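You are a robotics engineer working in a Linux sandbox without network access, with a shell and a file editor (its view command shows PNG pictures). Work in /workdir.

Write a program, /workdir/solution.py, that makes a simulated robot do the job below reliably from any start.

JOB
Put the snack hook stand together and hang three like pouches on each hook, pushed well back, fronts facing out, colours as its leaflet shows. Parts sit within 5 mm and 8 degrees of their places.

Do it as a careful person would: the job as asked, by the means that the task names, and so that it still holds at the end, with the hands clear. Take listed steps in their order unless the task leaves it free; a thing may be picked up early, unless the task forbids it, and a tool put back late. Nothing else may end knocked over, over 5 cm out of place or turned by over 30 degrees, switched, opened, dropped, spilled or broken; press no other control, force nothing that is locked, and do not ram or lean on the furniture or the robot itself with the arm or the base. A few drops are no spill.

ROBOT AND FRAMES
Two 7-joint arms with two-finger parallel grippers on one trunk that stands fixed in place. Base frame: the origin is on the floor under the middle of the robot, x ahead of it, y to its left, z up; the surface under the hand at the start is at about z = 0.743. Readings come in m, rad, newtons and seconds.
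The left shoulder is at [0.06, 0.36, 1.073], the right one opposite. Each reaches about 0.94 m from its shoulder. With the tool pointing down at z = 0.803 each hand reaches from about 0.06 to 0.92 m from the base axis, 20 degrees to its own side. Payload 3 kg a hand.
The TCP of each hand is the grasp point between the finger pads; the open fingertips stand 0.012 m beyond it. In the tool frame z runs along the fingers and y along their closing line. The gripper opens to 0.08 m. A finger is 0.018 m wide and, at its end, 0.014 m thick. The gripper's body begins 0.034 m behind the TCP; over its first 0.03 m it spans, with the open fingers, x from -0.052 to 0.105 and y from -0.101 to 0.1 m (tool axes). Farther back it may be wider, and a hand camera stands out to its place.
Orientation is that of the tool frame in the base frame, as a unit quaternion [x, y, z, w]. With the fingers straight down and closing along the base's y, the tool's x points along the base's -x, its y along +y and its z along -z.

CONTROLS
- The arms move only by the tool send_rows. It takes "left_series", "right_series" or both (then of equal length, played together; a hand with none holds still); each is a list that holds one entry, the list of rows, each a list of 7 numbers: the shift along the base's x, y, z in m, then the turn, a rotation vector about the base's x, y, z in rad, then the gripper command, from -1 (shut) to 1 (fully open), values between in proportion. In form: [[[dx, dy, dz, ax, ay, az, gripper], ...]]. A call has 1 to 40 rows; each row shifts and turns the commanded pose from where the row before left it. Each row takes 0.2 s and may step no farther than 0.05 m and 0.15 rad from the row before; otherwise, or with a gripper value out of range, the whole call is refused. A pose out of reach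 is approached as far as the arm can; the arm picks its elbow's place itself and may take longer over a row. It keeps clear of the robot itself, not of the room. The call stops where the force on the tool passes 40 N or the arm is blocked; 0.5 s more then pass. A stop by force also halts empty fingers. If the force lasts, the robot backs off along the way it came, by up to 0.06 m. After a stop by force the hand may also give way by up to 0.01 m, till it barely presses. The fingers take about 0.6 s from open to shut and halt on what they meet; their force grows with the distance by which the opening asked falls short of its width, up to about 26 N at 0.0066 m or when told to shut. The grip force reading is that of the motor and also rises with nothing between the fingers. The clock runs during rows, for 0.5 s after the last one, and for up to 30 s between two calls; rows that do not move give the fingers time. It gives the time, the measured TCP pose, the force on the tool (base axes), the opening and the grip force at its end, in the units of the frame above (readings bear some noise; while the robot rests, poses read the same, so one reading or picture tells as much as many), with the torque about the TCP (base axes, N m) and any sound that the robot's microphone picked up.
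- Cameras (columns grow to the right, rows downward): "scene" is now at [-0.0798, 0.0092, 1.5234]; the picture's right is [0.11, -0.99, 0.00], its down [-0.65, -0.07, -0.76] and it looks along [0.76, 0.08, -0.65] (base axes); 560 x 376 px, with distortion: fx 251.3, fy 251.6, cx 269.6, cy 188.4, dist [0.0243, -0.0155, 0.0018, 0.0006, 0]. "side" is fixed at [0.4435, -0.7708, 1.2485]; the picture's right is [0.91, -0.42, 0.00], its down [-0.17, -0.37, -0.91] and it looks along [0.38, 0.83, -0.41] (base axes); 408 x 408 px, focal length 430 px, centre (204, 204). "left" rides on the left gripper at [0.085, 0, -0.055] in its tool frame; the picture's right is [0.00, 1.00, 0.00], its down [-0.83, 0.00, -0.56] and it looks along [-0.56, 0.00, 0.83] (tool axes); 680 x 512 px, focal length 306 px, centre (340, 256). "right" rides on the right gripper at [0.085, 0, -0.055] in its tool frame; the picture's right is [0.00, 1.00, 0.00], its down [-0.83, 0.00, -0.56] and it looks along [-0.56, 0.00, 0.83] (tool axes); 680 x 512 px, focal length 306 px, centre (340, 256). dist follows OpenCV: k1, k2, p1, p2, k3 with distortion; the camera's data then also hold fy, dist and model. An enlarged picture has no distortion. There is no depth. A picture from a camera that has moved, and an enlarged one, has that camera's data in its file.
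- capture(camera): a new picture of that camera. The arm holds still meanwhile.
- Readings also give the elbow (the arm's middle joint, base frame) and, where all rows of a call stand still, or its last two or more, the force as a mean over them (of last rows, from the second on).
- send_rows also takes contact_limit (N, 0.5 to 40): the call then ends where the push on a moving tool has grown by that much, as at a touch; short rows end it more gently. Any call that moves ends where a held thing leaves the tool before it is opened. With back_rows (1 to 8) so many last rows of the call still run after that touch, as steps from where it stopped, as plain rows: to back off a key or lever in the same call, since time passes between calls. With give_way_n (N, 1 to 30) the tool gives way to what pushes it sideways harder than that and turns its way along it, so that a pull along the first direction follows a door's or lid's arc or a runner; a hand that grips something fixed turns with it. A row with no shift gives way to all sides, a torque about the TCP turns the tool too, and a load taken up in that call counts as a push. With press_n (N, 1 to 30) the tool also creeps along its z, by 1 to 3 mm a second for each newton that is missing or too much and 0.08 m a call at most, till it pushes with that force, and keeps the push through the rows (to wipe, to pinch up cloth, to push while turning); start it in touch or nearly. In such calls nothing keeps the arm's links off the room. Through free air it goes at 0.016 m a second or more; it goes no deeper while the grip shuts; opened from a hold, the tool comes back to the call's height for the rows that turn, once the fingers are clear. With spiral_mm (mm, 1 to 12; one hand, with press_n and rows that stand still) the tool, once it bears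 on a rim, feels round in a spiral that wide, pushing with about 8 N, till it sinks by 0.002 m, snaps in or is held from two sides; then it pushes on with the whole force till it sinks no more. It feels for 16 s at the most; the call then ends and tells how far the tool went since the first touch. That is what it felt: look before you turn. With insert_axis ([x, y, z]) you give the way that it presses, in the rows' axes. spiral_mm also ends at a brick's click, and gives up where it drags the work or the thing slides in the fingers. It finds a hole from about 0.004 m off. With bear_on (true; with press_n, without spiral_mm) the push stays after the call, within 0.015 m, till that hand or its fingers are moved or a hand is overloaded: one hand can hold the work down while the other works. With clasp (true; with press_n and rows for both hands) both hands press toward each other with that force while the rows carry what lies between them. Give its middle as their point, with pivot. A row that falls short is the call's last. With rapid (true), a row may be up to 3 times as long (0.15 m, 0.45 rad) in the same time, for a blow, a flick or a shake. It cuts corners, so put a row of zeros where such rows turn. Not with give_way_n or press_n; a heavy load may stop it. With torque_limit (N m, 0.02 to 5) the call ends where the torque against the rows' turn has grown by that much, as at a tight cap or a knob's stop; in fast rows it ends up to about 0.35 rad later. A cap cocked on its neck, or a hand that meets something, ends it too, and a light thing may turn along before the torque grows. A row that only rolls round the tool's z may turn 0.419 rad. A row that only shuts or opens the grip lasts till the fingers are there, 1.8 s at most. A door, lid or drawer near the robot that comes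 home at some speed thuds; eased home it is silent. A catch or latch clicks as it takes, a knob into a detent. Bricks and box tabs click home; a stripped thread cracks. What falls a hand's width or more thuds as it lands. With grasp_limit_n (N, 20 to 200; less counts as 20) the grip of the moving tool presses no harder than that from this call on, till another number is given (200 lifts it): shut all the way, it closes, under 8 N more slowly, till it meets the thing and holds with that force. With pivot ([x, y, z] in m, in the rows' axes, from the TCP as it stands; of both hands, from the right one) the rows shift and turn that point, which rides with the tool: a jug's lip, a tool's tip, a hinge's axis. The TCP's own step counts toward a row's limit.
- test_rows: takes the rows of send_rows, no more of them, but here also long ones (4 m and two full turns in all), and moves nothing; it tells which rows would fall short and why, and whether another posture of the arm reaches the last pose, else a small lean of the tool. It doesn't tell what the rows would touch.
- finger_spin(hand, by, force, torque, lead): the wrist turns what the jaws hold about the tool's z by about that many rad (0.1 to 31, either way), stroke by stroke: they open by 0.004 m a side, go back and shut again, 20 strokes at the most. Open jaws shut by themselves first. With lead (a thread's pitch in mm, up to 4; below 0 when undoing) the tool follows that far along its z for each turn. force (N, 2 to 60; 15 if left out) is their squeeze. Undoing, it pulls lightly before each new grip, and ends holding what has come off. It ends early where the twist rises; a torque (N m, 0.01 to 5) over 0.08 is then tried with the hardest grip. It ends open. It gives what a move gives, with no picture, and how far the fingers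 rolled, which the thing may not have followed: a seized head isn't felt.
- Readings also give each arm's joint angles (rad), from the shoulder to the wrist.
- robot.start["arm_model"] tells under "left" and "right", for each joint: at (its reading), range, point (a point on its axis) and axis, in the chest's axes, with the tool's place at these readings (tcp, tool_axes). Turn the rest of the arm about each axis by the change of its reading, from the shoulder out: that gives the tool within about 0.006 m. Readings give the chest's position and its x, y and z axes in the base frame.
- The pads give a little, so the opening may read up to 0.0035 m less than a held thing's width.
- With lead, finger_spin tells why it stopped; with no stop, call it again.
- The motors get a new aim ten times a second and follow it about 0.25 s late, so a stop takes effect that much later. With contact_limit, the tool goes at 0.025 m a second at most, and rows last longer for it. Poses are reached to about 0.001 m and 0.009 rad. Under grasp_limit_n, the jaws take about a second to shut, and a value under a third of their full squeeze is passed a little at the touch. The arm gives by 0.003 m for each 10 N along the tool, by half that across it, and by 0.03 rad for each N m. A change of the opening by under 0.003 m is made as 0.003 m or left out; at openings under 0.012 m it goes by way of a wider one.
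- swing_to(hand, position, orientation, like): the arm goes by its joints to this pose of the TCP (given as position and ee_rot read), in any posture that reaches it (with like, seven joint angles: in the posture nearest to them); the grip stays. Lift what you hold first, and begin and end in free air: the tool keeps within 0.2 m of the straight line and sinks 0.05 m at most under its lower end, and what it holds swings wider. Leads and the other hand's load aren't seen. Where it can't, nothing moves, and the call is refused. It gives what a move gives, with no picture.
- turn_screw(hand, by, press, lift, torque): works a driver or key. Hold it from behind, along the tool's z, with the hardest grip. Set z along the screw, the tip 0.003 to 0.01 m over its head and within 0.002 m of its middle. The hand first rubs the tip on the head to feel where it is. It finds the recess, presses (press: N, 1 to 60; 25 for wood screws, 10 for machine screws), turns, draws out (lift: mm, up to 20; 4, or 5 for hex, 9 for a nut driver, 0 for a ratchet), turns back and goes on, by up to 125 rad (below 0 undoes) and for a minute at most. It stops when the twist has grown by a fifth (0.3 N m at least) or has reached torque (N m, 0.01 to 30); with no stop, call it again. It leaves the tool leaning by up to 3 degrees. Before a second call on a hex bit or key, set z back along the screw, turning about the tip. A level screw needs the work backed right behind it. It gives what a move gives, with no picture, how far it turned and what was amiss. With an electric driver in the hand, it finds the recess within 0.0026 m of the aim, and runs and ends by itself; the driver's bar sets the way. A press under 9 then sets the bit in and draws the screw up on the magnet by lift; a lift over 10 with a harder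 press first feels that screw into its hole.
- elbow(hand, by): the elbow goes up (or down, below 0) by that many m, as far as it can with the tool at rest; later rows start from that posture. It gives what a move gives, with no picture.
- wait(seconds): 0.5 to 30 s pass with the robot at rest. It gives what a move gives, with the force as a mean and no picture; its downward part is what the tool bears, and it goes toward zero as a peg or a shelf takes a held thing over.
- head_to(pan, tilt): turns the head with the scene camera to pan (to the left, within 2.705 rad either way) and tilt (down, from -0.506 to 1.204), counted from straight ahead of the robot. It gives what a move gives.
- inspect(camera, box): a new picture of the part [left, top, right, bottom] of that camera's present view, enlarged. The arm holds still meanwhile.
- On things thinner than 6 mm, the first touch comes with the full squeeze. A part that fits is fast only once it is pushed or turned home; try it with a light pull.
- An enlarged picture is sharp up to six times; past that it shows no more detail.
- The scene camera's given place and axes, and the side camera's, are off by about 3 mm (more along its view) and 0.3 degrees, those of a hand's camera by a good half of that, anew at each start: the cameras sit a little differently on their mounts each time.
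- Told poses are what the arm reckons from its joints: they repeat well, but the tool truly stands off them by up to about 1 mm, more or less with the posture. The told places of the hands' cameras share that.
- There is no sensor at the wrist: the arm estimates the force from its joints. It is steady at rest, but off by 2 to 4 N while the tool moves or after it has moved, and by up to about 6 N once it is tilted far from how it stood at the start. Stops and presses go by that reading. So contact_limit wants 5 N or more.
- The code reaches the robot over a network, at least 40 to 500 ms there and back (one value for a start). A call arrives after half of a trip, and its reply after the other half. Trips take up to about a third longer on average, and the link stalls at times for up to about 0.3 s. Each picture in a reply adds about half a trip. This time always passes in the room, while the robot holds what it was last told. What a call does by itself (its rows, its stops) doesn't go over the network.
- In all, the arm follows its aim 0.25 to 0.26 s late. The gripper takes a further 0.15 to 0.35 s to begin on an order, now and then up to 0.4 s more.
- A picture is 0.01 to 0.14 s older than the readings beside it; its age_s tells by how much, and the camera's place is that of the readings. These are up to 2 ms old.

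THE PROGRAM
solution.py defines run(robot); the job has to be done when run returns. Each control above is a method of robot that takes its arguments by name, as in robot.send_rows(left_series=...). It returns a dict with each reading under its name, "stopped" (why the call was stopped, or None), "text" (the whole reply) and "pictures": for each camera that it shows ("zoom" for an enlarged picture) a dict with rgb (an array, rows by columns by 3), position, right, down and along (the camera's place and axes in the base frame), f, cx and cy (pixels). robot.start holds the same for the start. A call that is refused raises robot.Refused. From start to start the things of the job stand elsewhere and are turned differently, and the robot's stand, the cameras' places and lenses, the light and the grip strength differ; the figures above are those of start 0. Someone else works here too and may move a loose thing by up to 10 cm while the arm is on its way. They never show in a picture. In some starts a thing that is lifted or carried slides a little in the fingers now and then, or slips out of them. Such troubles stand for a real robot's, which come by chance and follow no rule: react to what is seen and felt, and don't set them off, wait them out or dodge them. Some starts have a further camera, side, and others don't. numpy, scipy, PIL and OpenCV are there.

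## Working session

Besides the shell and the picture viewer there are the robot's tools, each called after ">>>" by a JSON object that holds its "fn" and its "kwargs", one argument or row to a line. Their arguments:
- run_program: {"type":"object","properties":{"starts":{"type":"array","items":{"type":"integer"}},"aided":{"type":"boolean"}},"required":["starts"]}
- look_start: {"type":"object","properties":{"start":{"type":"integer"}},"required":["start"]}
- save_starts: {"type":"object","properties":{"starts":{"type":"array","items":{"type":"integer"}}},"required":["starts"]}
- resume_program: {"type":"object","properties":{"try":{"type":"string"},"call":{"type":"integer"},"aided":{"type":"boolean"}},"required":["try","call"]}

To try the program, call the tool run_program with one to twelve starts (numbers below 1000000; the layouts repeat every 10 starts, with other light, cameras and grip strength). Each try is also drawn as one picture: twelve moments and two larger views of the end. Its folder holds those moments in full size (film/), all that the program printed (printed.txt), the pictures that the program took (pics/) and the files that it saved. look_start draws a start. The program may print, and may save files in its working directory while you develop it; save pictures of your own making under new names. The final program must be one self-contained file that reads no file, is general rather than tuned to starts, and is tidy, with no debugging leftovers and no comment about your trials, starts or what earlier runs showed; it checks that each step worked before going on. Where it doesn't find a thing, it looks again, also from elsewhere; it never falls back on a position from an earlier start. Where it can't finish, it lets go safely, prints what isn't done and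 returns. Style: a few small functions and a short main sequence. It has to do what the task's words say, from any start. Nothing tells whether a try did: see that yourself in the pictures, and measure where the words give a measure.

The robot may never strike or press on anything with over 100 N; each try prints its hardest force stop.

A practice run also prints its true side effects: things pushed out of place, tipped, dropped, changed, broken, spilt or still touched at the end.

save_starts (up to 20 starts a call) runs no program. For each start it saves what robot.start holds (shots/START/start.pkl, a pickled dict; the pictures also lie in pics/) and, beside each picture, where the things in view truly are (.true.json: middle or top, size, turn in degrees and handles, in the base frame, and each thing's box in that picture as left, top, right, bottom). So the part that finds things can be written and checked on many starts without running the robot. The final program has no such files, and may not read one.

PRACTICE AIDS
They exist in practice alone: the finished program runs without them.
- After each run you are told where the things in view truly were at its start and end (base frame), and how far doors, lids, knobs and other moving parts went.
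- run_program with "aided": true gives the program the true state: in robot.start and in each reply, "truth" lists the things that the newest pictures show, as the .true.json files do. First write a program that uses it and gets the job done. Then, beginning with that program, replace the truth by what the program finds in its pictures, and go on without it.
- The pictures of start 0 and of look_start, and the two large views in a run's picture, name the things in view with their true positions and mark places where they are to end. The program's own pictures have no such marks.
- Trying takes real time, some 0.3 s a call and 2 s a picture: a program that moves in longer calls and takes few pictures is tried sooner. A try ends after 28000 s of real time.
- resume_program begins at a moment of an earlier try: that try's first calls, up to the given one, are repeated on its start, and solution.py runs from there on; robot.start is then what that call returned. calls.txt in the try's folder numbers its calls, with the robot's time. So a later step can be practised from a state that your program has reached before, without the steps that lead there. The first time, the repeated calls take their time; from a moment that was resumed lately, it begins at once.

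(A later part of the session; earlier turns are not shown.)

```bash
cd /workdir && cat src/c_see.py src/d_hand.py
```

```text
# ---------------------------------------------------------------- seeing

HUES = {"red": (358, 18, 0.15), "yellow": (45, 18, 0.45), "green": (105, 40, 0.2), "wood": (32, 16, 0.25)}
QUARTER_TURNS = Rotation.create_group("O")


def ramp(value, low, high):
    return np.clip((value - low) / (high - low), 0, 1)


class View:
    """A picture with its camera's pose, and the things (screens) that hide parts of it."""

    def __init__(self, picture, shift=0.0, white=1.0, screens=()):
        self.rgb = (picture["rgb"] / white).astype(np.float32)
        self.eye = 1000 * np.array(picture["position"]) + shift
        self.axes = np.column_stack([picture[key] for key in ("right", "down", "along")])
        self.focal, self.centre = picture["f"], np.array([picture["cx"], picture["cy"]])
        self.size = np.array(self.rgb.shape[1::-1])
        self.screens, self.tints = screens, {}

    def pixels(self, points):
        seen = (points - self.eye) @ self.axes
        return seen[..., :2] * self.focal / np.maximum(seen[..., 2:], 1) + self.centre

    def shows(self, points, tint="any"):
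        """Which points are in plain view, and not in front of a screen of that tint."""
        shown = (abs(self.pixels(points) - self.size / 2) < self.size / 2 - 2).all(1)
        for screen in self.screens:
            shown &= ~screen.hides(self.eye, points, np.inf if screen.shape.tint == tint else 1)
        return shown

    def read(self, image, points):
        where = (self.pixels(points) - 0.5).astype(np.float32)
        return cv2.remap(image, where, None, cv2.INTER_LINEAR, borderMode=cv2.BORDER_REPLICATE)

    def tint(self, name):
        """How well each pixel has that tint, from 0 to 1. For steel, how much it is a thin line."""
        if name not in self.tints:
            hue, strength, light = cv2.split(cv2.cvtColor(self.rgb + 0.02, cv2.COLOR_RGB2HSV))
            dark = ramp(light, 0.62, 0.35)
            if name == "black":
                share = dark * ramp(strength, 0.6, 0.4)
            elif name == "grey":
                share = (1 - dark) * ramp(strength, 0.27, 0.1)
            elif name == "steel":
                shade = cv2.GaussianBlur(np.sqrt(self.rgb), (3, 3), 0.6)
                ridge, groove = (cv2.morphologyEx(shade, kind, np.ones((7, 7)))
                                 for kind in (cv2.MORPH_TOPHAT, cv2.MORPH_BLACKHAT))
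                share = ramp(abs(ridge - groove).sum(2), 0.06, 0.2) * ramp(strength, 0.35, 0.2) * (light > 0.3)
                share = cv2.dilate(share, np.ones((3, 3)))
            else:
                middle, span, least = HUES[name]
                off = abs((hue - middle + 180) % 360 - 180)
                share = ramp(off, span, 0.6 * span) * ramp(strength, least, least + 0.25)
            self.tints[name] = share.astype(np.float32)
        return self.tints[name]


def match(shape, poses, view, pairs):
    """For each pose, the sum over the pairs of how the tint falls off from inside to outside.
    Bare steel has no tint of its own, so any change of colour counts there."""
    points = pairs.reshape(-1, 3) @ poses[:, :3, :3].transpose(0, 2, 1) + poses[:, None, :3, 3]
    if shape.tint == "steel":
        inner, outer = np.split(np.sqrt(view.read(view.rgb, points)), 2, axis=1)
        return ramp(abs(inner - outer).sum(2), 0, 0.3).sum(1)
    inner, outer = np.split(view.read(view.tint(shape.tint), points), 2, axis=1)
    return (inner - outer).sum(1)


def around(guess, steps, pivot=np.zeros(3)):
    """Poses at these steps (x, y, z, then turns about x, y, z) from the guess, in its own axes."""
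    moves = np.tile(np.eye(4), (len(steps), 1, 1))
    moves[:, :3, :3] = Rotation.from_rotvec(steps[:, 3:], degrees=True).as_matrix()
    moves[:, :3, 3] = steps[:, :3] + pivot - moves[:, :3, :3] @ pivot
    return guess @ moves


def fit(shape, guess, views, doubt):
    """The pose near the guess whose silhouette suits the views best, and how well (0 to 1)."""
    rng = np.random.default_rng(0)
    doubt = np.array(doubt, float)
    grain = min(norm(view.eye - spot(guess)) / view.focal for view in views)
    pose, best, scatter = guess, np.zeros(6), np.eye(6)
    for width in np.geomspace(max(1.5 * doubt[:3].max(), 3 * grain), max(0.8, 2 * grain), 3):
        sights = []
        for view in views:
            pairs = shape.outline(width, 1200, carry(inv(pose), view.eye))
            pairs = pairs[:, view.shows(carry(pose, pairs[0])) & view.shows(carry(pose, pairs[1]), shape.tint)]
            sights += [(view, pairs)] * (pairs.size > 0)
        count = sum(pairs.shape[1] for _, pairs in sights)
        if count < 20:
            return guess, 0.0
        for _ in range(6):
            tries = rng.multivariate_normal(best, scatter, 300)
            poses = around(guess, tries * doubt, shape.pivot)
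            scores = sum(match(shape, poses, *sight) for sight in sights) / count
            elite = np.argsort(0.004 * (tries ** 2).sum(1) - scores)[:40]
            spread, best = tries[elite] - best, tries[elite[:15]].mean(0)
            scatter = 1.5 * spread.T @ spread / len(elite) + 1e-4 * np.eye(6)
        pose = around(guess, best[None] * doubt, shape.pivot)[0]
        scatter = 4 * scatter + 0.03 * np.eye(6)
    return pose, float(scores[elite[0]])


def convincing(shape, score):
    return score > (0.55 if shape.tint == "steel" else 0.3)


def refit(shape, guess, views, doubt):
    pose, score = fit(shape, guess, views, doubt)
    if not convincing(shape, score):
        raise Trouble(f"the {shape.name} is not where it should be")
    return pose


def register(view, shape, pose, point):
    """Shifts the view to show a fixed thing just at that pose, which cancels its errors at the point."""
    seen, score = fit(shape, pose, [view], (2, 2, 1, 0, 0, 0.3))
    if score > 0.35:
        view.eye = view.eye + point - carry(seen @ inv(pose), point)
    return score > 0.35


def shortlist(shape, poses, views, width, count):
    """The best few of many poses, no two of them at the same spot."""
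    pairs, middles = shape.outline(width, 160), poses[:, :3, :3] @ shape.pivot + poses[:, :3, 3]
    scores = np.concatenate([sum(match(shape, poses[i:i + 4000], view, pairs) for view in views)
                             for i in range(0, len(poses), 4000)])
    for _ in range(count):
        yield poses[scores.argmax()]
        scores[norm(middles - middles[scores.argmax()], axis=1) < 30] = -np.inf


def ranked(shape, guesses, views, doubt):
    """The fits from these guesses, best first; what is largely hidden counts for less."""
    fits, body = [], shape.outline(1, 160)[0]
    for guess in guesses:
        pose, score = fit(shape, guess, views, doubt)
        shown = np.any([view.shows(carry(pose, body)) for view in views], axis=0).mean()
        fits.append((pose, score * min(1, 1.3 * shown)))
    return sorted(fits, key=lambda item: -item[1])


def search(shape, views, z, y_range, count=1, step=8):
    """Where such things stand at that height, facing the robot more or less."""
    grid = np.arange(470, 1050, step), np.arange(*y_range, step), z, 0, 0, np.arange(-48, 49, 8)
    poses = around(at(), np.array(np.meshgrid(*grid), float).reshape(6, -1).T)
    found = []
    for pose, score in ranked(shape, shortlist(shape, poses, views, 1.2 * step, count + 4), views,
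                              (6, 6, 0, 0, 0, 5)):
        if convincing(shape, score) and not any(near(pose, other, 70, 180) for other in found):
            found.append(pose)
    return found


def fallen_poses(shape, views, table):
    """Likely poses of a thing that lies anyhow, from points that have its tint in all views."""
    rng, count = np.random.default_rng(0), 60000
    points = rng.uniform((450, -700, 0), (1050, 800, 1), (1000, 1000, 3))
    points[..., 2] = table + 2 + 220 * points[..., 2] ** 4
    points = points[np.all([view.read(view.tint(shape.tint), points) > 0.5 for view in views], axis=0)]
    for view in views:
        points = points[view.shows(points, shape.tint)]
    if not len(points):
        return []
    askew = rng.normal(0, 0.5, (count, 3)) * (rng.random((count, 1)) < 0.3)
    turns = (Rotation.from_rotvec(askew) * Rotation.from_rotvec(rng.uniform(0, (0, 0, np.pi), (count, 3)))
             * QUARTER_TURNS[rng.integers(24, size=count)])
    spots = rng.choice(points, count) - turns.apply(rng.choice(shape.outline(20, 300)[0], count))
    poses = around(at(), np.hstack([spots, turns.as_rotvec(degrees=True)]))
    return list(shortlist(shape, poses, views, 8, 8))


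def flips(shape, pose):
    """The poses that a part which lies along the same line may have."""
    axis = shape.boxes[0, 3:].argmax()
    turns = QUARTER_TURNS[abs(QUARTER_TURNS.as_matrix()[:, axis, axis]) > 0.5].as_rotvec(degrees=True)
    return around(pose, np.hstack([0 * turns, turns]), shape.pivot)


def loose(shape, distance):
    """The doubt about a part whose ends may be off by that distance in any direction."""
    half = shape.boxes[0, 3:]
    return np.r_[[distance] * 3, np.degrees(distance / np.maximum(np.sqrt(half @ half - half ** 2), 30))]


def right_way_round(pose, views):
    """A pouch's pose, turned so that the face with the white labels is its back."""
    votes = pose[0, 0]
    for view in views:
        eye = carry(inv(pose), view.eye)
        patch = carry(pose, list(product([8 * np.sign(eye[0])], range(-16, 17), range(-75, -64))))
        colours = view.read(view.rgb, patch[None])[0] + 0.02
        white = np.where(colours.min(1) > 0.75 * colours.max(1), 1, -1)
        votes += white[view.shows(patch)].sum() * (eye[0] / norm(eye)) ** 3
    return pose if votes > 0 else pose @ at(yaw=180)


def leaflet_votes(view):
    """The order of the colours, from the robot's left, in each drawing of the filled stand."""
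    masks = {tint: view.tint(tint) > 0.5 for tint in POUCHES}
    inked = cv2.dilate(np.any(list(masks.values()), axis=0).astype(np.uint8), np.ones((3, 3)))
    count, labels, boxes, _ = cv2.connectedComponentsWithStats(inked)
    votes = Counter()
    for label in range(1, count):
        columns = {tint: np.nonzero(mask & (labels == label))[1] for tint, mask in masks.items()}
        if boxes[label, 2:4].max() < 0.2 * view.focal and min(map(len, columns.values())) > 25:
            votes[tuple(sorted(columns, key=lambda tint: -np.median(columns[tint])))] += 1
    return votes


# ---------------------------------------------------------------- a hand

class Hand:
    def __init__(self, robot, side):
        self.robot, self.side, self.sign = robot, side, 1 if side == "left" else -1
        self.shoulder = np.array([60, 360 * self.sign, 1073])
        self.opening, self.offset, self.white = 80, np.zeros(3), np.ones(3)
        self.load = self.grasp = self.lens = self.lens_pose = None
        self.note(robot.start)

    def note(self, reply):
        self.pose = at(*1000 * np.array(reply[self.side + "_position"]))
        self.pose[:3, :3] = Rotation.from_quat(reply[self.side + "_ee_rot"]).as_matrix()
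        self.width = 1000 * reply[self.side + "_grip_width"]
        self.twisted = abs(reply[self.side + "_joint angles"][2]) > 0.9
        if self.load:
            self.load.pose = self.pose @ inv(self.grasp)
        return reply

    def wrist(self, pose):
        behind = carry(pose, [0, 0, -207])
        across = np.cross(np.cross(pose[:3, 2], self.shoulder - behind), pose[:3, 2])
        return behind + 88 * across / norm(across)

    def slack(self, pose):
        """How much farther than to this pose the arm could stretch."""
        return 719 - norm(self.wrist(pose) - self.shoulder)

    def reaches(self, pose):
        x, y, _ = self.wrist(pose) - self.shoulder
        return (self.slack(pose) > 6
                and abs(np.degrees(self.split(pose)[6] - np.arctan2(y, x)) + 45 * self.sign) < 155)

    def bodies(self, poses, opening=None):
        """The hand at each of these poses: as it is, or empty and with that opening."""
        for pose in poses:
            yield Thing(gripper(round(opening or self.width)), pose)
            yield Thing(WRIST, at(*self.wrist(pose)))
            if self.load and not opening:
                yield Thing(self.load.shape, pose @ inv(self.grasp))

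    def split(self, pose):
        """Position, tilt and spin, the spin counted within the wrist's range."""
        turn = Rotation.from_matrix(pose[:3, :3] * (-1, 1, -1))
        low = -np.pi * (1 + self.sign / 4)
        spin = (2 * np.arctan2(*turn.as_quat()[2:]) - low) % (2 * np.pi) + low
        return np.r_[spot(pose), (turn * Rotation.from_rotvec([0, 0, -spin])).as_rotvec(), spin]

    @staticmethod
    def join(parts):
        pose = at(*parts[:3])
        pose[:3, :3] = Rotation.from_rotvec(parts[3:6]).as_matrix()
        return pose @ hold(spin=np.degrees(parts[6]))

    def path(self, corners, step=40, turn=0.145):
        poses, corners = [corners[0]], [self.split(corner) for corner in corners]
        for start, change in zip(corners, np.diff(corners, axis=0)):
            count = int(max(norm(change[:3]) / step, (norm(change[3:6]) + abs(change[6])) / turn)) + 1
            poses += [self.join(start + change * (k + 1) / count) for k in range(count)]
        return poses

    def series(self, poses):
        rows = [[*(spot(b) - spot(a)) / 1000, *turn_between(a, b), self.opening / 40 - 1]
                for a, b in zip(poses, poses[1:])]
        return {self.side + "_series": [np.array(rows).tolist()]}

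    def can_follow(self, corners):
        try:
            reply = self.robot.test_rows(**self.series(self.path([self.pose, *corners], 400, 0.8)))
        except self.robot.Refused:
            return False
        return "fall short" not in reply["text"]

    def send(self, poses, **limits):
        """Goes through the poses and tells whether a touch ended that."""
        for first in range(0, len(poses) - 1, 40):
            reply = self.robot.send_rows(**self.series(poses[first:first + 41]), **limits)
            stopped = self.note(reply)["stopped"]
            if self.load and (self.width < 0.8 or "left the tool" in str(stopped)):
                name, self.load = self.load.shape.name, None
                raise Trouble(f"the {name} slipped out of the fingers")
            if stopped and not limits:
                raise Trouble(stopped)
            if stopped:
                return True
        return False

    def move(self, goal, step=40, **limits):
        return self.send(self.path([self.pose, goal], step), **limits)

    def untwist(self):
        """Swings the elbow back on top, which has wandered sideways over many moves."""
        self.note(self.robot.swing_to(hand=self.side, position=(spot(self.pose) / 1000).tolist(),
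                                      orientation=[0, 1, 0, 0], like=[0, 0, 0, 2, 0, 1, 0]))

    def follow(self, corners):
        for corner in corners:
            if not near(corner, self.pose, 5, 3):
                self.move(corner, 30 if self.load else 45)

    def trim(self, goal, step=15):
        for _ in range(3):
            if not near(self.pose, goal, 0.6, 0.25):
                self.move(goal, step)
        if not near(self.pose, goal, 3, 2):
            raise Trouble(f"the {self.side} hand fell short")

    def rise(self, height, step=40):
        self.move(at(z=height) @ self.pose, step)

    def feel(self, goal, height=12):
        """Sinks slowly from that height through the goal, and tells whether it touched."""
        self.trim(at(z=height) @ goal)
        return self.move(at(z=-6) @ goal, 2, contact_limit=5)

    def grip(self, opening):
        if opening != self.opening:
            self.opening = opening
            self.send([self.pose] * 4)

    def take(self, thing, grip):
        thing.sure = False
        self.grip(0)
        if abs(self.width - grip.width) > 1 + grip.width / 20:
            raise Trouble(f"the grasp missed the {thing.shape.name}")
        self.load, self.grasp = thing, inv(thing.pose) @ self.pose

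    def release(self, clearance, height):
        self.load = None
        self.grip(min(self.width + clearance, 80))
        self.rise(height, height / 4)

    def calibrate(self):
        """Learns the camera's colour cast, and where it truly sits, from the open fingers."""
        self.grip(80)
        picture = self.robot.capture(camera=self.side)["pictures"][self.side]
        self.lens, self.lens_pose = View(picture), self.pose
        flanks = [(9, side * y, z) for side in (-1, 1) for y, z in ((52, 0), (52, 4), (57, -18), (59, -22))]
        self.white = np.median(self.lens.read(self.lens.rgb, carry(self.pose, [flanks]))[0], axis=0)
        seen = refit(pads(self.width), self.pose, [View(picture, 0, self.white)], (2.5, 2, 2.5, 0, 0, 0))
        self.offset = spot(inv(seen) @ self.pose)

    def look(self, point=None, radius=0, screens=()):
        """A view, enlarged about the point if one is given."""
        if point is None:
            picture = self.robot.capture(camera=self.side)["pictures"][self.side]
        else:
            lens, point = self.lens, carry(self.lens_pose @ inv(self.pose), point)
            part = radius * lens.focal / ((point - lens.eye) @ lens.axes[:, 2]) / lens.size[1]
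            half = lens.size * np.clip(part, 0.1, 0.5)
            middle = np.clip(lens.pixels(point), half, lens.size - half)
            box = [int(edge) for edge in (*(middle - half), *(middle + half))]
            picture = self.robot.inspect(camera=self.side, box=box)["pictures"]["zoom"]
        return View(picture, self.pose[:3, :3] @ self.offset, self.white, [self.screen(), *screens])

    def screen(self):
        boxes = gripper(round(self.width)).boxes[:5] + (0, 0, 0, 2, 1.5, 1.5)
        return Thing(Shape("gripper", None, boxes), self.pose)
```

```bash
cd /workdir && cat src/e_bench.py
```

```text
# ---------------------------------------------------------------- both hands among the things

HEADROOM = 285
RESTING = [at()] + [at(pitch=-90) @ at(yaw=yaw) for yaw in (0, 90, 180, 270)]


class Bench:
    """The table, the things known to be on it, and the two hands."""

    def __init__(self, robot):
        self.left, self.right = self.hands = Hand(robot, "left"), Hand(robot, "right")
        self.table, self.things, self.base = 743, [], Thing(BASE, at())

    def other(self, hand):
        return self.left if hand is self.right else self.right

    def hand_for(self, thing):
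        return self.right if thing.shape.hole else self.left

    def known(self, but=None):
        return [thing for thing in self.things if thing.sure and thing is not but]

    def clear(self, bodies, gap, but=None):
        obstacles = [Thing(TABLE, at(z=self.table)), *self.known(but)]
        return not any(body.meets(obstacle, gap) for body in bodies for obstacle in obstacles)

    def door(self, hand, pose, opening=None, but=None):
        """From where the hand can go straight up: that pose, or one drawn out from under the hooks."""
        for door in (at(x=-back) @ pose for back in range(0, 240, 20)):
            if not self.clear(hand.bodies([door], opening), 0, but):
                return None
            if self.clear(hand.bodies([at(z=z) @ door for z in range(25, 250, 25)], opening), 3, but):
                return door
        return None

    def raised(self, hand, pose, height):
        pose = at(z=max(0, self.table + height - spot(pose)[2])) @ pose
        while hand.slack(pose) < 4:
            pose[:2, 3] += 0.01 * (hand.shoulder - spot(pose))[:2]
        return pose

    def route(self, hand, goal, lowest=HEADROOM):
        """The corners of a clear way to the goal: out, up, across, down and in."""
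        doors = [end if (door := self.door(hand, end)) is None else door for end in (hand.pose, goal)]
        for height in range(lowest, 500, 30):
            across = [self.raised(hand, door, height) for door in doors]
            if self.clear(hand.bodies(hand.path(across, 25)), 10):
                return [doors[0], *across, doors[1], goal]
        raise Trouble(f"the {hand.side} hand has no clear way")

    def stand_aside(self, hand):
        hand.follow(self.route(hand, hold(520, 520 * hand.sign, self.table + 360)))
        if hand.twisted and not hand.load:
            hand.untwist()

    def travel(self, hand, goal, lowest=HEADROOM):
        if not near(goal, hand.pose, 5, 3):
            if hand.twisted and not hand.load:
                self.stand_aside(hand)
            other, route = self.other(hand), self.route(hand, goal, lowest)
            passing = product(hand.bodies(hand.path([hand.pose, *route])), other.bodies([other.pose]))
            if any(mine.meets(its, 20) for mine, its in passing):
                self.stand_aside(other)
            hand.follow(route)

    def both(self, point=None, radius=0, screens=()):
        return [hand.look(point, radius, [self.other(hand).screen(), *screens]) for hand in self.hands]

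    def look_round(self, point, radius, lean=10):
        """Views of the point from both sides and from above."""
        hand, views = self.left if point[1] > 50 else self.right, []
        if norm(spot(self.other(hand).pose)[:2] - point[:2]) < 400:
            self.stand_aside(self.other(hand))
        for heading, slant in ((35, lean), (0, -18), (-35, lean)):
            self.travel(hand, self.raised(hand, lookout(point, heading, 430, slant), 0), 260)
            views.append(hand.look(point, radius, self.known()))
        return views

    def examine(self, thing):
        """Learns from close views exactly how the thing lies."""
        shape, thing.sure = thing.shape, False
        views = self.look_round(thing.middle(), shape.boxes[0, 3:].max() + 35)
        thing.pose, score = ranked(shape, flips(shape, thing.pose), views, loose(shape, 4))[0]
        if shape.hole:
            thing.pose = right_way_round(thing.pose, views)
        thing.sure = convincing(shape, score)
        return thing.sure

    def track_down(self, thing, hints):
        """Looks for a missing thing: where it was last, then where it came from, then all over."""
        shape, last, home = thing.shape, spot(thing.pose)[:2], spot(thing.home)[:2]
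        hints = [thing.pose, thing.home, *hints]
        alike = [other.middle() for other in self.known() if other.shape is shape]
        for where, lean in ((0.75 * last + 0.25 * home, 10), (0.25 * last + 0.75 * home, 0), (last, -5),
                            ((700, -350), 0), ((700, 50), 10), ((700, 450), 0)):
            views = self.look_round(np.r_[where, self.table], 300, lean)
            guesses = hints + fallen_poses(shape, views, self.table)
            for thing.pose, score in ranked(shape, guesses, views, loose(shape, 6)):
                if convincing(shape, score) and all(norm(thing.middle() - other) > 14 for other in alike):
                    if self.examine(thing):
                        return
                    break
        thing.pose = hints[0]
        raise Trouble(f"the {shape.name} was not found")

    def suits(self, hand, tool, grip, but=None):
        """Whether the hand can come to that pose, and shut and open there."""
        return (tilt_of(tool) > 115 and hand.reaches(tool)
                and all(self.clear(hand.bodies([tool], width), 3, but) for width in (grip.opening, grip.width + 9))
                and self.door(hand, at(z=35) @ tool, grip.opening, but) is not None)

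    def usual_grip(self, thing, pose):
        """The usual grip that would take the thing at that pose, if there is one."""
        grips = thing.shape.usual if tilt_of(pose) < 12 else []
        return next((grip for grip in grips
                     if self.suits(self.hand_for(thing), level(pose) @ grip.pose, grip, thing)), None)

    def pickups(self, thing):
        """Each hand, twin pose and grip that can take the thing as it lies."""
        for hand, pose, grip in product(self.hands, thing.twins(), thing.shape.handles):
            for lift in (4, 8, 12):
                tool = at(z=lift) @ pose @ grip.pose
                if self.suits(hand, tool, grip):
                    yield hand, pose, grip._replace(pose=inv(pose) @ tool)
                    break

    def places(self, thing, resting):
        """Free places where the thing can rest that way, the handiest first."""
        middles, halves = thing.shape.bounds(resting)
        settled = at(*-middles[0, :2], (halves - middles)[:, 2].max()) @ resting
        spots = [at(x, y, self.table) for x, y in product((600, 660, 720), range(-450, 551, 50))]
        spots = [self.base.pose @ at(-45, 0, 8), *sorted(spots, key=lambda it: norm(spot(it) - thing.middle()))]
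        places = [it @ at(yaw=yaw) @ settled for it in spots for yaw in sorted(range(-150, 181, 30), key=abs)]
        lying = tilt_of(resting) > 45
        gap = 35 if lying else 15
        return [place for place in places if self.clear([Thing(thing.shape, at(z=gap + 1) @ place)], gap, thing)
                and (lying or self.usual_grip(thing, place))]

    def plan_shift(self, thing):
        """A hand, pose, grip and place that stand the thing up, or else lay it in the open."""
        def cost(option):
            (hand, pose, grip), index = option
            steepness = min(tilt_of(pose @ grip.pose), tilt_of(RESTING[index] @ grip.pose) + 10)
            camera_up, off_centre = (pose @ grip.pose)[2, 0], abs(grip.pose[1, 3])
            return 90 * (index > 0) - steepness - 10 * camera_up + off_centre / 3

        places = cache(lambda index: self.places(thing, RESTING[index]))
        for (hand, pose, grip), index in sorted(product(self.pickups(thing), range(len(RESTING))), key=cost):
            if tilt_of(RESTING[index] @ grip.pose) > 115:
                for place in places(index):
                    if self.suits(hand, place @ grip.pose, grip, thing):
                        ends = pose @ grip.pose, place @ grip.pose
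                        tops = [self.raised(hand, end, HEADROOM) for end in ends]
                        if not hand.can_follow([tops[0], ends[0]]):
                            break
                        if hand.can_follow([*tops, ends[1]]):
                            return hand, pose, grip, place
        raise Trouble(f"the {thing.shape.name} lies where it cannot be gripped")

    def put_down(self, hand, place):
        thing = hand.load
        self.travel(hand, at(z=35) @ place @ hand.grasp, 0)
        hand.feel(place @ hand.grasp, 35)
        hand.release(16, 35)
        thing.pose = place

    def shift(self, thing):
        hand, thing.pose, grip, place = self.plan_shift(thing)
        hand.grip(grip.opening)
        self.travel(hand, at(z=35) @ thing.pose @ grip.pose)
        if hand.feel(thing.pose @ grip.pose):
            hand.rise(1.5)
        hand.take(thing, grip)
        hand.rise(35, 10)
        self.put_down(hand, place)
        if not self.examine(thing):
            raise Trouble(f"the {thing.shape.name} did not stay where it was put")

    def make_ready(self, thing):
        """Gets the thing to stand where a usual grip can take it, and returns that grip."""
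        for _ in range(4):
            for pose in thing.twins():
                if grip := self.usual_grip(thing, pose):
                    thing.pose = pose
                    return grip
            self.shift(thing)
        raise Trouble(f"the {thing.shape.name} would not stand up")

    def pick(self, hand, thing, grip):
        shape = HEADERS[thing.shape.tint] if thing.shape.hole else thing.shape
        hand.grip(grip.opening)
        self.travel(hand, self.raised(hand, level(thing.pose) @ at(-35, 0, 80) @ grip.pose, 0))
        thing.sure = False
        view = hand.look(screens=self.known())
        pose = level(refit(shape, thing.pose, [view], (2.5, 2.5, 0.5, 0, 0, 2)))
        hand.trim(at(z=30) @ pose @ grip.pose)
        hand.trim(pose @ grip.pose, 8)
        thing.pose = hand.pose @ inv(thing.shape.usual[0].pose)
        hand.take(thing, grip)
        hand.rise(55, 12)

    def fetch(self, thing, watch):
        """Takes the thing in its usual grip, with the other hand watching from that pose."""
        hand = self.hand_for(thing)
        if not hand.load:
            grip = self.make_ready(thing)
            self.travel(self.other(hand), watch)
            self.pick(hand, thing, grip)
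        self.travel(self.other(hand), watch)
```

```bash
cd /workdir && cat src/f_job.py
```

```text
# ---------------------------------------------------------------- the job

BAR_PLACE = at(50, 0, 184)
HOOK_SAG = at(-2, 0, -1, pitch=-5)
POUCH_DEPTHS = (17, 39, 61)
NUDGES = ((0, 0), (0, 0), (1.5, 0), (0, -2), (-1.5, 0), (0, 2))
VIEWPOINTS = ((0, 0), (-60, -120), (40, 100))
TRIES = 4


def hanging(hook, depth):
    """The pose of a pouch that hangs that far out on the hook."""
    return at(*carry(hook.pose, (-depth, 0, -4.6)), yaw_of(hook.pose))


def tip_watch(hook):
    return lookout(carry(hook.pose, (-105, 0, 5)), yaw_of(hook.pose) - 30, 330, 36)


class Job(Bench):
    def __init__(self, robot):
        super().__init__(robot)
        self.colours = None

    def stock(self, shape):
        return [thing for thing in self.things if thing.shape is shape]

    def overlook(self, hand, ahead=0, outward=0):
        self.travel(hand, lookout((770 + ahead, 50 + hand.sign * (280 + outward), self.table), 0, 500, 0))

    def survey(self, height_doubt=0):
        """Finds the base, and with it all that is mounted on it."""
        for viewpoint in VIEWPOINTS:
            for hand in self.hands:
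                self.overlook(hand, *viewpoint)
            views = self.both()
            for guess in search(BASE, views, self.table, (-200, 350), step=12):
                pose = refit(BASE, guess, views, (6, 4, height_doubt, 0, 0, 1))
                for thing in self.things:
                    if thing.mounted:
                        thing.pose = pose @ inv(self.base.pose) @ thing.pose
                self.base.pose = pose
                return
        raise Trouble("the base was not found")

    def get_bearings(self):
        """Calibrates the cameras, finds the base and feels its height."""
        for hand in (self.right, self.left):
            self.overlook(hand)
            hand.calibrate()
        self.survey(8)
        touch = self.base.pose @ hold(-35, 30, 8 + 12)
        hand.grip(10)
        self.travel(hand, at(z=25) @ touch)
        if not hand.feel(touch) or abs(spot(hand.pose - touch)[2]) > 6:
            raise Trouble("the base was not felt")
        self.table = spot(hand.pose)[2] - 8 - 12
        hand.rise(40)
        hand.grip(80)
        self.survey()

    def read_leaflet(self):
        votes = Counter()
        for y in (-150, -350, 50):
            self.travel(self.right, lookout((1000, y, self.table + 90), 0, 480, 20))
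            votes += leaflet_votes(self.right.look())
            for colours, count in votes.most_common(1):
                if count >= max(2, 0.7 * sum(votes.values())):
                    self.colours = colours
                    return
        raise Trouble("the leaflet could not be read")

    def find_parts(self, rack, shape=None, slots=()):
        """A thing that stands on the left, and the parts in its slots."""
        for viewpoint in VIEWPOINTS:
            self.overlook(self.left, *viewpoint)
            for pose in search(rack, [self.left.look()], self.table, (0, 750)):
                view = self.left.look(carry(pose, (0, 0, 40)), 110, [Thing(rack, pose)])
                fits = [fit(shape, pose @ slot, [view], (1.5, 2, 0, 0, 0, 1)) for slot in slots]
                if not slots or any(convincing(shape, score - 0.05) for _, score in fits):
                    return [Thing(rack, pose), *(Thing(shape, pose @ slot) for slot in slots)]
        raise Trouble(f"the {rack.name} was not found")

    def find_pouches(self):
        """The carton and its pouches, row by row from the front left."""
        for ahead, aside in VIEWPOINTS:
            self.travel(self.right, lookout((770 + ahead, -260 + aside, self.table + 100), 20, 380, 0))
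            views = [self.right.look()]
            pouches = [Thing(shape, pose) for shape in POUCHES.values()
                       for pose in search(shape, views, self.table + 104, (-600, 0), 3)[:3]]
            if len(pouches) == 9:
                carton = Thing(CARTON, level(np.mean([thing.pose for thing in pouches], axis=0)))
                order = carton.pose[:3, :3] @ (6, -1, 0)
                return [carton, *sorted(pouches, key=lambda thing: spot(thing.pose) @ order)]
        raise Trouble("not all pouches were found")

    def take_stock(self):
        self.things = [self.base, *self.find_pouches(), *self.find_parts(BAR),
                       *self.find_parts(HOLDER, UPRIGHT, [at(0, y, 12) for y in (-30, 30)]),
                       *self.find_parts(REST, HOOK, [at(0, y, 27, pitch=-2) for y in (50, 0, -50)])]

    def workable(self, base):
        return min(self.left.slack(base @ at(50, SOCKETS[0], 8) @ UPRIGHT.usual[0].pose),
                   self.left.slack(base @ BAR_PLACE @ BAR.usual[0].pose),
                   self.left.slack(base @ BAR_PLACE @ at(0, SEATS[2], 8) @ HOOK.usual[0].pose),
                   self.right.slack(base @ at(-32, SEATS[0], 182) @ POUCHES["red"].usual[0].pose)) > 10

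    def stroke(self):
        """A hand and its pose behind the base's rear edge, or failing that, in front of a socket."""
        base = self.base.pose
        for lean, hand in product(range(-5, 46), self.hands):
            z = 12 * np.cos(np.radians(lean)) + 9 * abs(np.sin(np.radians(lean)))
            push = hold(89, 0, z, lean=lean, spin=180)
            if hand.slack(base @ push) > 5:
                return hand, push, 36 if lean > 0 else 80, True
        hand = self.left if yaw_of(base) < 14 else self.right
        for lean in range(11):
            push = hold(27, 135 * hand.sign, 34, lean=lean, spin=-90)
            if hand.slack(base @ push) > 6:
                return hand, push, 45, False
        raise Trouble("the base is out of reach")

    def draw_base_near(self):
        base, last = self.base, None
        for _ in range(12):
            needed = next(d for d in range(0, 400, 5) if self.workable(at(x=-d) @ base.pose))
            if not needed:
                return self.survey() if last else None
            hand, push, length, on_table = self.stroke()
            if last != (hand, on_table):
                self.travel(hand, at(z=70) @ base.pose @ push)
                base.pose = refit(BASE, base.pose, [hand.look()], (4, 4, 0, 0, 0, 2))
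            last = hand, on_table
            hand.feel(at(z=2 if on_table else 6) @ base.pose @ push)
            length = min(length, needed + 10)
            turn = (spot(base.pose)[1] - 60) / 10 - yaw_of(base.pose)
            goal = base.pose @ at(-length, yaw=np.clip(turn, -length / 12, length / 12) * on_table)
            hand.move(at(z=1) @ goal @ inv(base.pose) @ hand.pose, 6)
            hand.move(goal @ at(6, 0, 40) @ push, 12)
            hand.rise(50)
            guess = goal @ at(5) if on_table else base.pose @ at(-12, yaw=8)
            base.pose = refit(BASE, guess, [hand.look()], (8, 5, 0, 0, 0, 4))
        raise Trouble("the base would not come near")

    def account_for(self, thing, *hints):
        if not thing.sure and not any(hand.load for hand in self.hands):
            self.track_down(thing, hints)

    def seat(self, thing, place, support, gap, focus, radius, doubt):
        """Lowers the held part from that gap into its place on the support."""
        hand, focus = self.left, carry(place, focus)

        def look(guess, doubt):
            views = self.both(focus, radius)
            if not any([register(view, support.shape, support.pose, spot(guess)) for view in views]):
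                raise Trouble(f"the {support.shape.name} is not where it was")
            for view in views:
                view.screens.append(support)
            return refit(thing.shape, guess, views, doubt)

        self.travel(hand, at(z=gap) @ place @ hand.grasp)
        for nudge in NUDGES:
            hand.grasp = inv(look(thing.pose, doubt)) @ hand.pose
            hand.trim(place @ at(*nudge, gap - 5) @ hand.grasp)
            hand.move(place @ at(*nudge, -6) @ hand.grasp, 3, contact_limit=7)
            if spot(thing.pose - place)[2] < 5:
                hand.release(14, 50)
                thing.pose, thing.sure = look(place, (2, 2, 2, 1, 3, 1)), True
                return
            hand.move(at(z=gap) @ place @ hand.grasp, 10)
        raise Trouble(f"the {thing.shape.name} would not go home")

    def mount(self, thing, place, watch, *seating):
        def seated():
            return thing.sure and any(near(pose, place, 5, 8) for pose in thing.twins())

        self.account_for(thing, place)
        if not seated():
            self.fetch(thing, watch)
            self.seat(thing, place, *seating)
        if not seated():
            thing.sure = False
            raise Trouble(f"the {thing.shape.name} does not sit right")
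        thing.pose, thing.mounted = place, True

    def mount_upright(self, index):
        place = self.base.pose @ at(50, SOCKETS[index], 8)
        watch = lookout(carry(place, (0, 0, 40)), 55, 420, 16)
        self.mount(self.stock(UPRIGHT)[index], place, watch, self.base, 55, (0, 0, 50), 80, (3, 2, 3, 0.3, 1.5, 0))

    def bring_bar_near(self):
        bar, = self.stock(BAR)
        if bar.sure:
            self.examine(bar)
        self.account_for(bar)
        self.make_ready(bar)

    def mount_bar(self):
        place = self.base.pose @ BAR_PLACE
        watch = lookout(spot(place), 50, 420, 35)
        self.mount(*self.stock(BAR), place, watch,
                   Thing(POSTS, self.base.pose), 36, (0, -40, 30), 150, (2, 3, 3, 1.5, 0, 0.5))

    def mount_hook(self, index):
        (bar,), hook = self.stock(BAR), self.stock(HOOK)[index]
        place = bar.pose @ at(0, SEATS[index], 8)
        watch = lookout(carry(place, (0, 0, 12)), yaw_of(place) + 30, 340, 33)
        self.mount(hook, place, watch, bar, 38, (-30, 0, 25), 75, (1.5, 3, 3, 2, 1, 0))
        hook.pose = place @ HOOK_SAG

    def thread(self, pouch, hook):
        """Brings the held pouch round to the hook's tip and slips its hole over it."""
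        hand, base, rod = self.right, self.base.pose, hook.pose

        def onto(*point):
            return at(*carry(rod, point), yaw_of(base)) @ hand.grasp

        def look():
            return self.both(carry(rod, (-110, -10, 0)), 55, [Thing(pouch.shape, pouch.pose)])

        self.travel(hand, base @ at(-95, -215, 230) @ hand.grasp, 0)
        hand.move(onto(-145, -18, 10), 30)
        try:
            views = look()
            rod = refit(TIP, rod, views, (3, 0, 0, 0, 2, 1.5))
            views[0].screens.pop()
            held = refit(HEADERS[pouch.shape.tint], pouch.pose, views[:1], (0, 7, 7, 8, 0, 0))
            hand.grasp = inv(level(held)) @ hand.pose
            hand.trim(onto(-120, 0, 7.5))
            for point in ((-105, 0, 5.5), (-93, 0, 2.5), (-80, 0, 1.5)):
                if hand.move(onto(*point), 4, contact_limit=8):
                    raise Trouble("the pouch caught on the hook")
            refit(TIP, rod, look(), (2, 0, 0, 0, 1, 1))
        except Trouble:
            hand.move(onto(-145, 0, 6) if hand.load else at(z=30) @ hand.pose, 8)
            raise
        hand.move(onto(-80, 0, -2), 3)
        hand.release(8, 30)

    def push_back(self, pouch, hook, depth):
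        """Pushes the pouch along the hook, with a finger on either side of the rod."""
        hand, place = self.left, hanging(hook, depth)

        def along(x, z):
            return at(*carry(hook.pose, (x, 0, z)), yaw_of(place)) @ hold(lean=20)

        self.travel(self.right, lookout(spot(place), yaw_of(place) + 55, 450, 15))
        hand.grip(24)
        self.travel(hand, along(-135, 12), 0)
        hand.trim(along(-120, 8))
        pouch.sure = False
        hand.move(along(-depth - 13.6, 8), 5, contact_limit=8)
        hand.move(along(-depth - 65, 35), 15)
        self.travel(hand, tip_watch(hook), 0)
        views = self.both(carry(place, pouch.shape.pivot), 85, self.known())
        pouch.pose = refit(pouch.shape, place, views, (2.5, 2, 1.5, 2, 2, 3))
        if not near(pouch.pose, place, 11, 20):
            raise Trouble("the pouch did not slide back")
        pouch.sure = pouch.mounted = True

    def hang_pouch(self, pouch):
        hook = self.stock(HOOK)[self.colours.index(pouch.shape.tint)]
        row = sum(other.mounted for other in self.stock(pouch.shape))
        on_hook = [hanging(hook, depth) for depth in range(POUCH_DEPTHS[row], 105, 12)]
        self.account_for(pouch, *on_hook)
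        if not (pouch.sure and any(near(pouch.pose, pose, 12, 45) for pose in on_hook)):
            self.fetch(pouch, tip_watch(hook))
            self.thread(pouch, hook)
        self.push_back(pouch, hook, POUCH_DEPTHS[row])

    def last_look(self):
        base = self.base.pose
        self.travel(self.left, lookout(carry(base, (0, 0, 150)), yaw_of(base), 330, 25))
        view = self.left.look(carry(base, (0, 0, 150)), 120)
        for hook, colour in zip(self.stock(HOOK), self.colours):
            refit(POUCHES[colour], hanging(hook, POUCH_DEPTHS[-1]), [view], (3, 2, 2, 2, 2, 3))

    def free_fingers(self):
        """Opens the fingers that have shut on nothing or on the wrong thing, and draws them up."""
        for hand in self.hands:
            if hand.opening == 0 and not hand.load:
                hand.release(10, 35)

    def regroup(self):
        self.free_fingers()
        if self.things:
            self.survey()

    def let_go(self):
        """Sets what a hand still holds on a free spot."""
        self.free_fingers()
        for hand, resting in product(self.hands, RESTING):
            grip = Grip(hand.grasp, hand.width, min(hand.width + 16, 80))
            for place in self.places(hand.load, resting) if hand.load else ():
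                if hand.load and self.suits(hand, place @ hand.grasp, grip):
                    self.put_down(hand, place)

    def clear_hands(self):
        self.let_go()
        for hand in self.hands:
            self.stand_aside(hand)

    def building_steps(self):
        yield "finding the base", self.get_bearings
        yield "reading the leaflet", self.read_leaflet
        yield "finding the parts", self.take_stock
        yield "drawing the base within reach", self.draw_base_near
        yield "the right upright", partial(self.mount_upright, 0)
        yield "bringing the cross bar within reach", self.bring_bar_near
        yield "the left upright", partial(self.mount_upright, 1)
        yield "the cross bar", self.mount_bar
        for index in range(3):
            yield f"hook {index + 1}", partial(self.mount_hook, index)

    def left_over(self):
        return [thing for thing in self.things if isinstance(thing.shape, Part) and not thing.mounted]

    def attempt(self, name, step):
        for again in range(TRIES):
            try:
                if again:
                    self.regroup()
                step()
                return True
            except (Trouble, self.left.robot.Refused) as trouble:
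                print(f"Trouble with {name}: {trouble}")
        return False


def run(robot):
    job = Job(robot)
    done = all(job.attempt(name, step) for name, step in job.building_steps())
    for _ in range(3 if done else 0):
        for pouch in job.left_over():
            if not job.attempt("a " + pouch.shape.name, partial(job.hang_pouch, pouch)):
                job.attempt("letting go", job.let_go)
    done = done and not job.left_over() and job.attempt("the last look", job.last_look)
    job.attempt("clearing the hands", job.clear_hands)
    missing = ", ".join(thing.shape.name for thing in job.left_over()) or "the stand"
    print("Done." if done else "Not done: " + missing)
```

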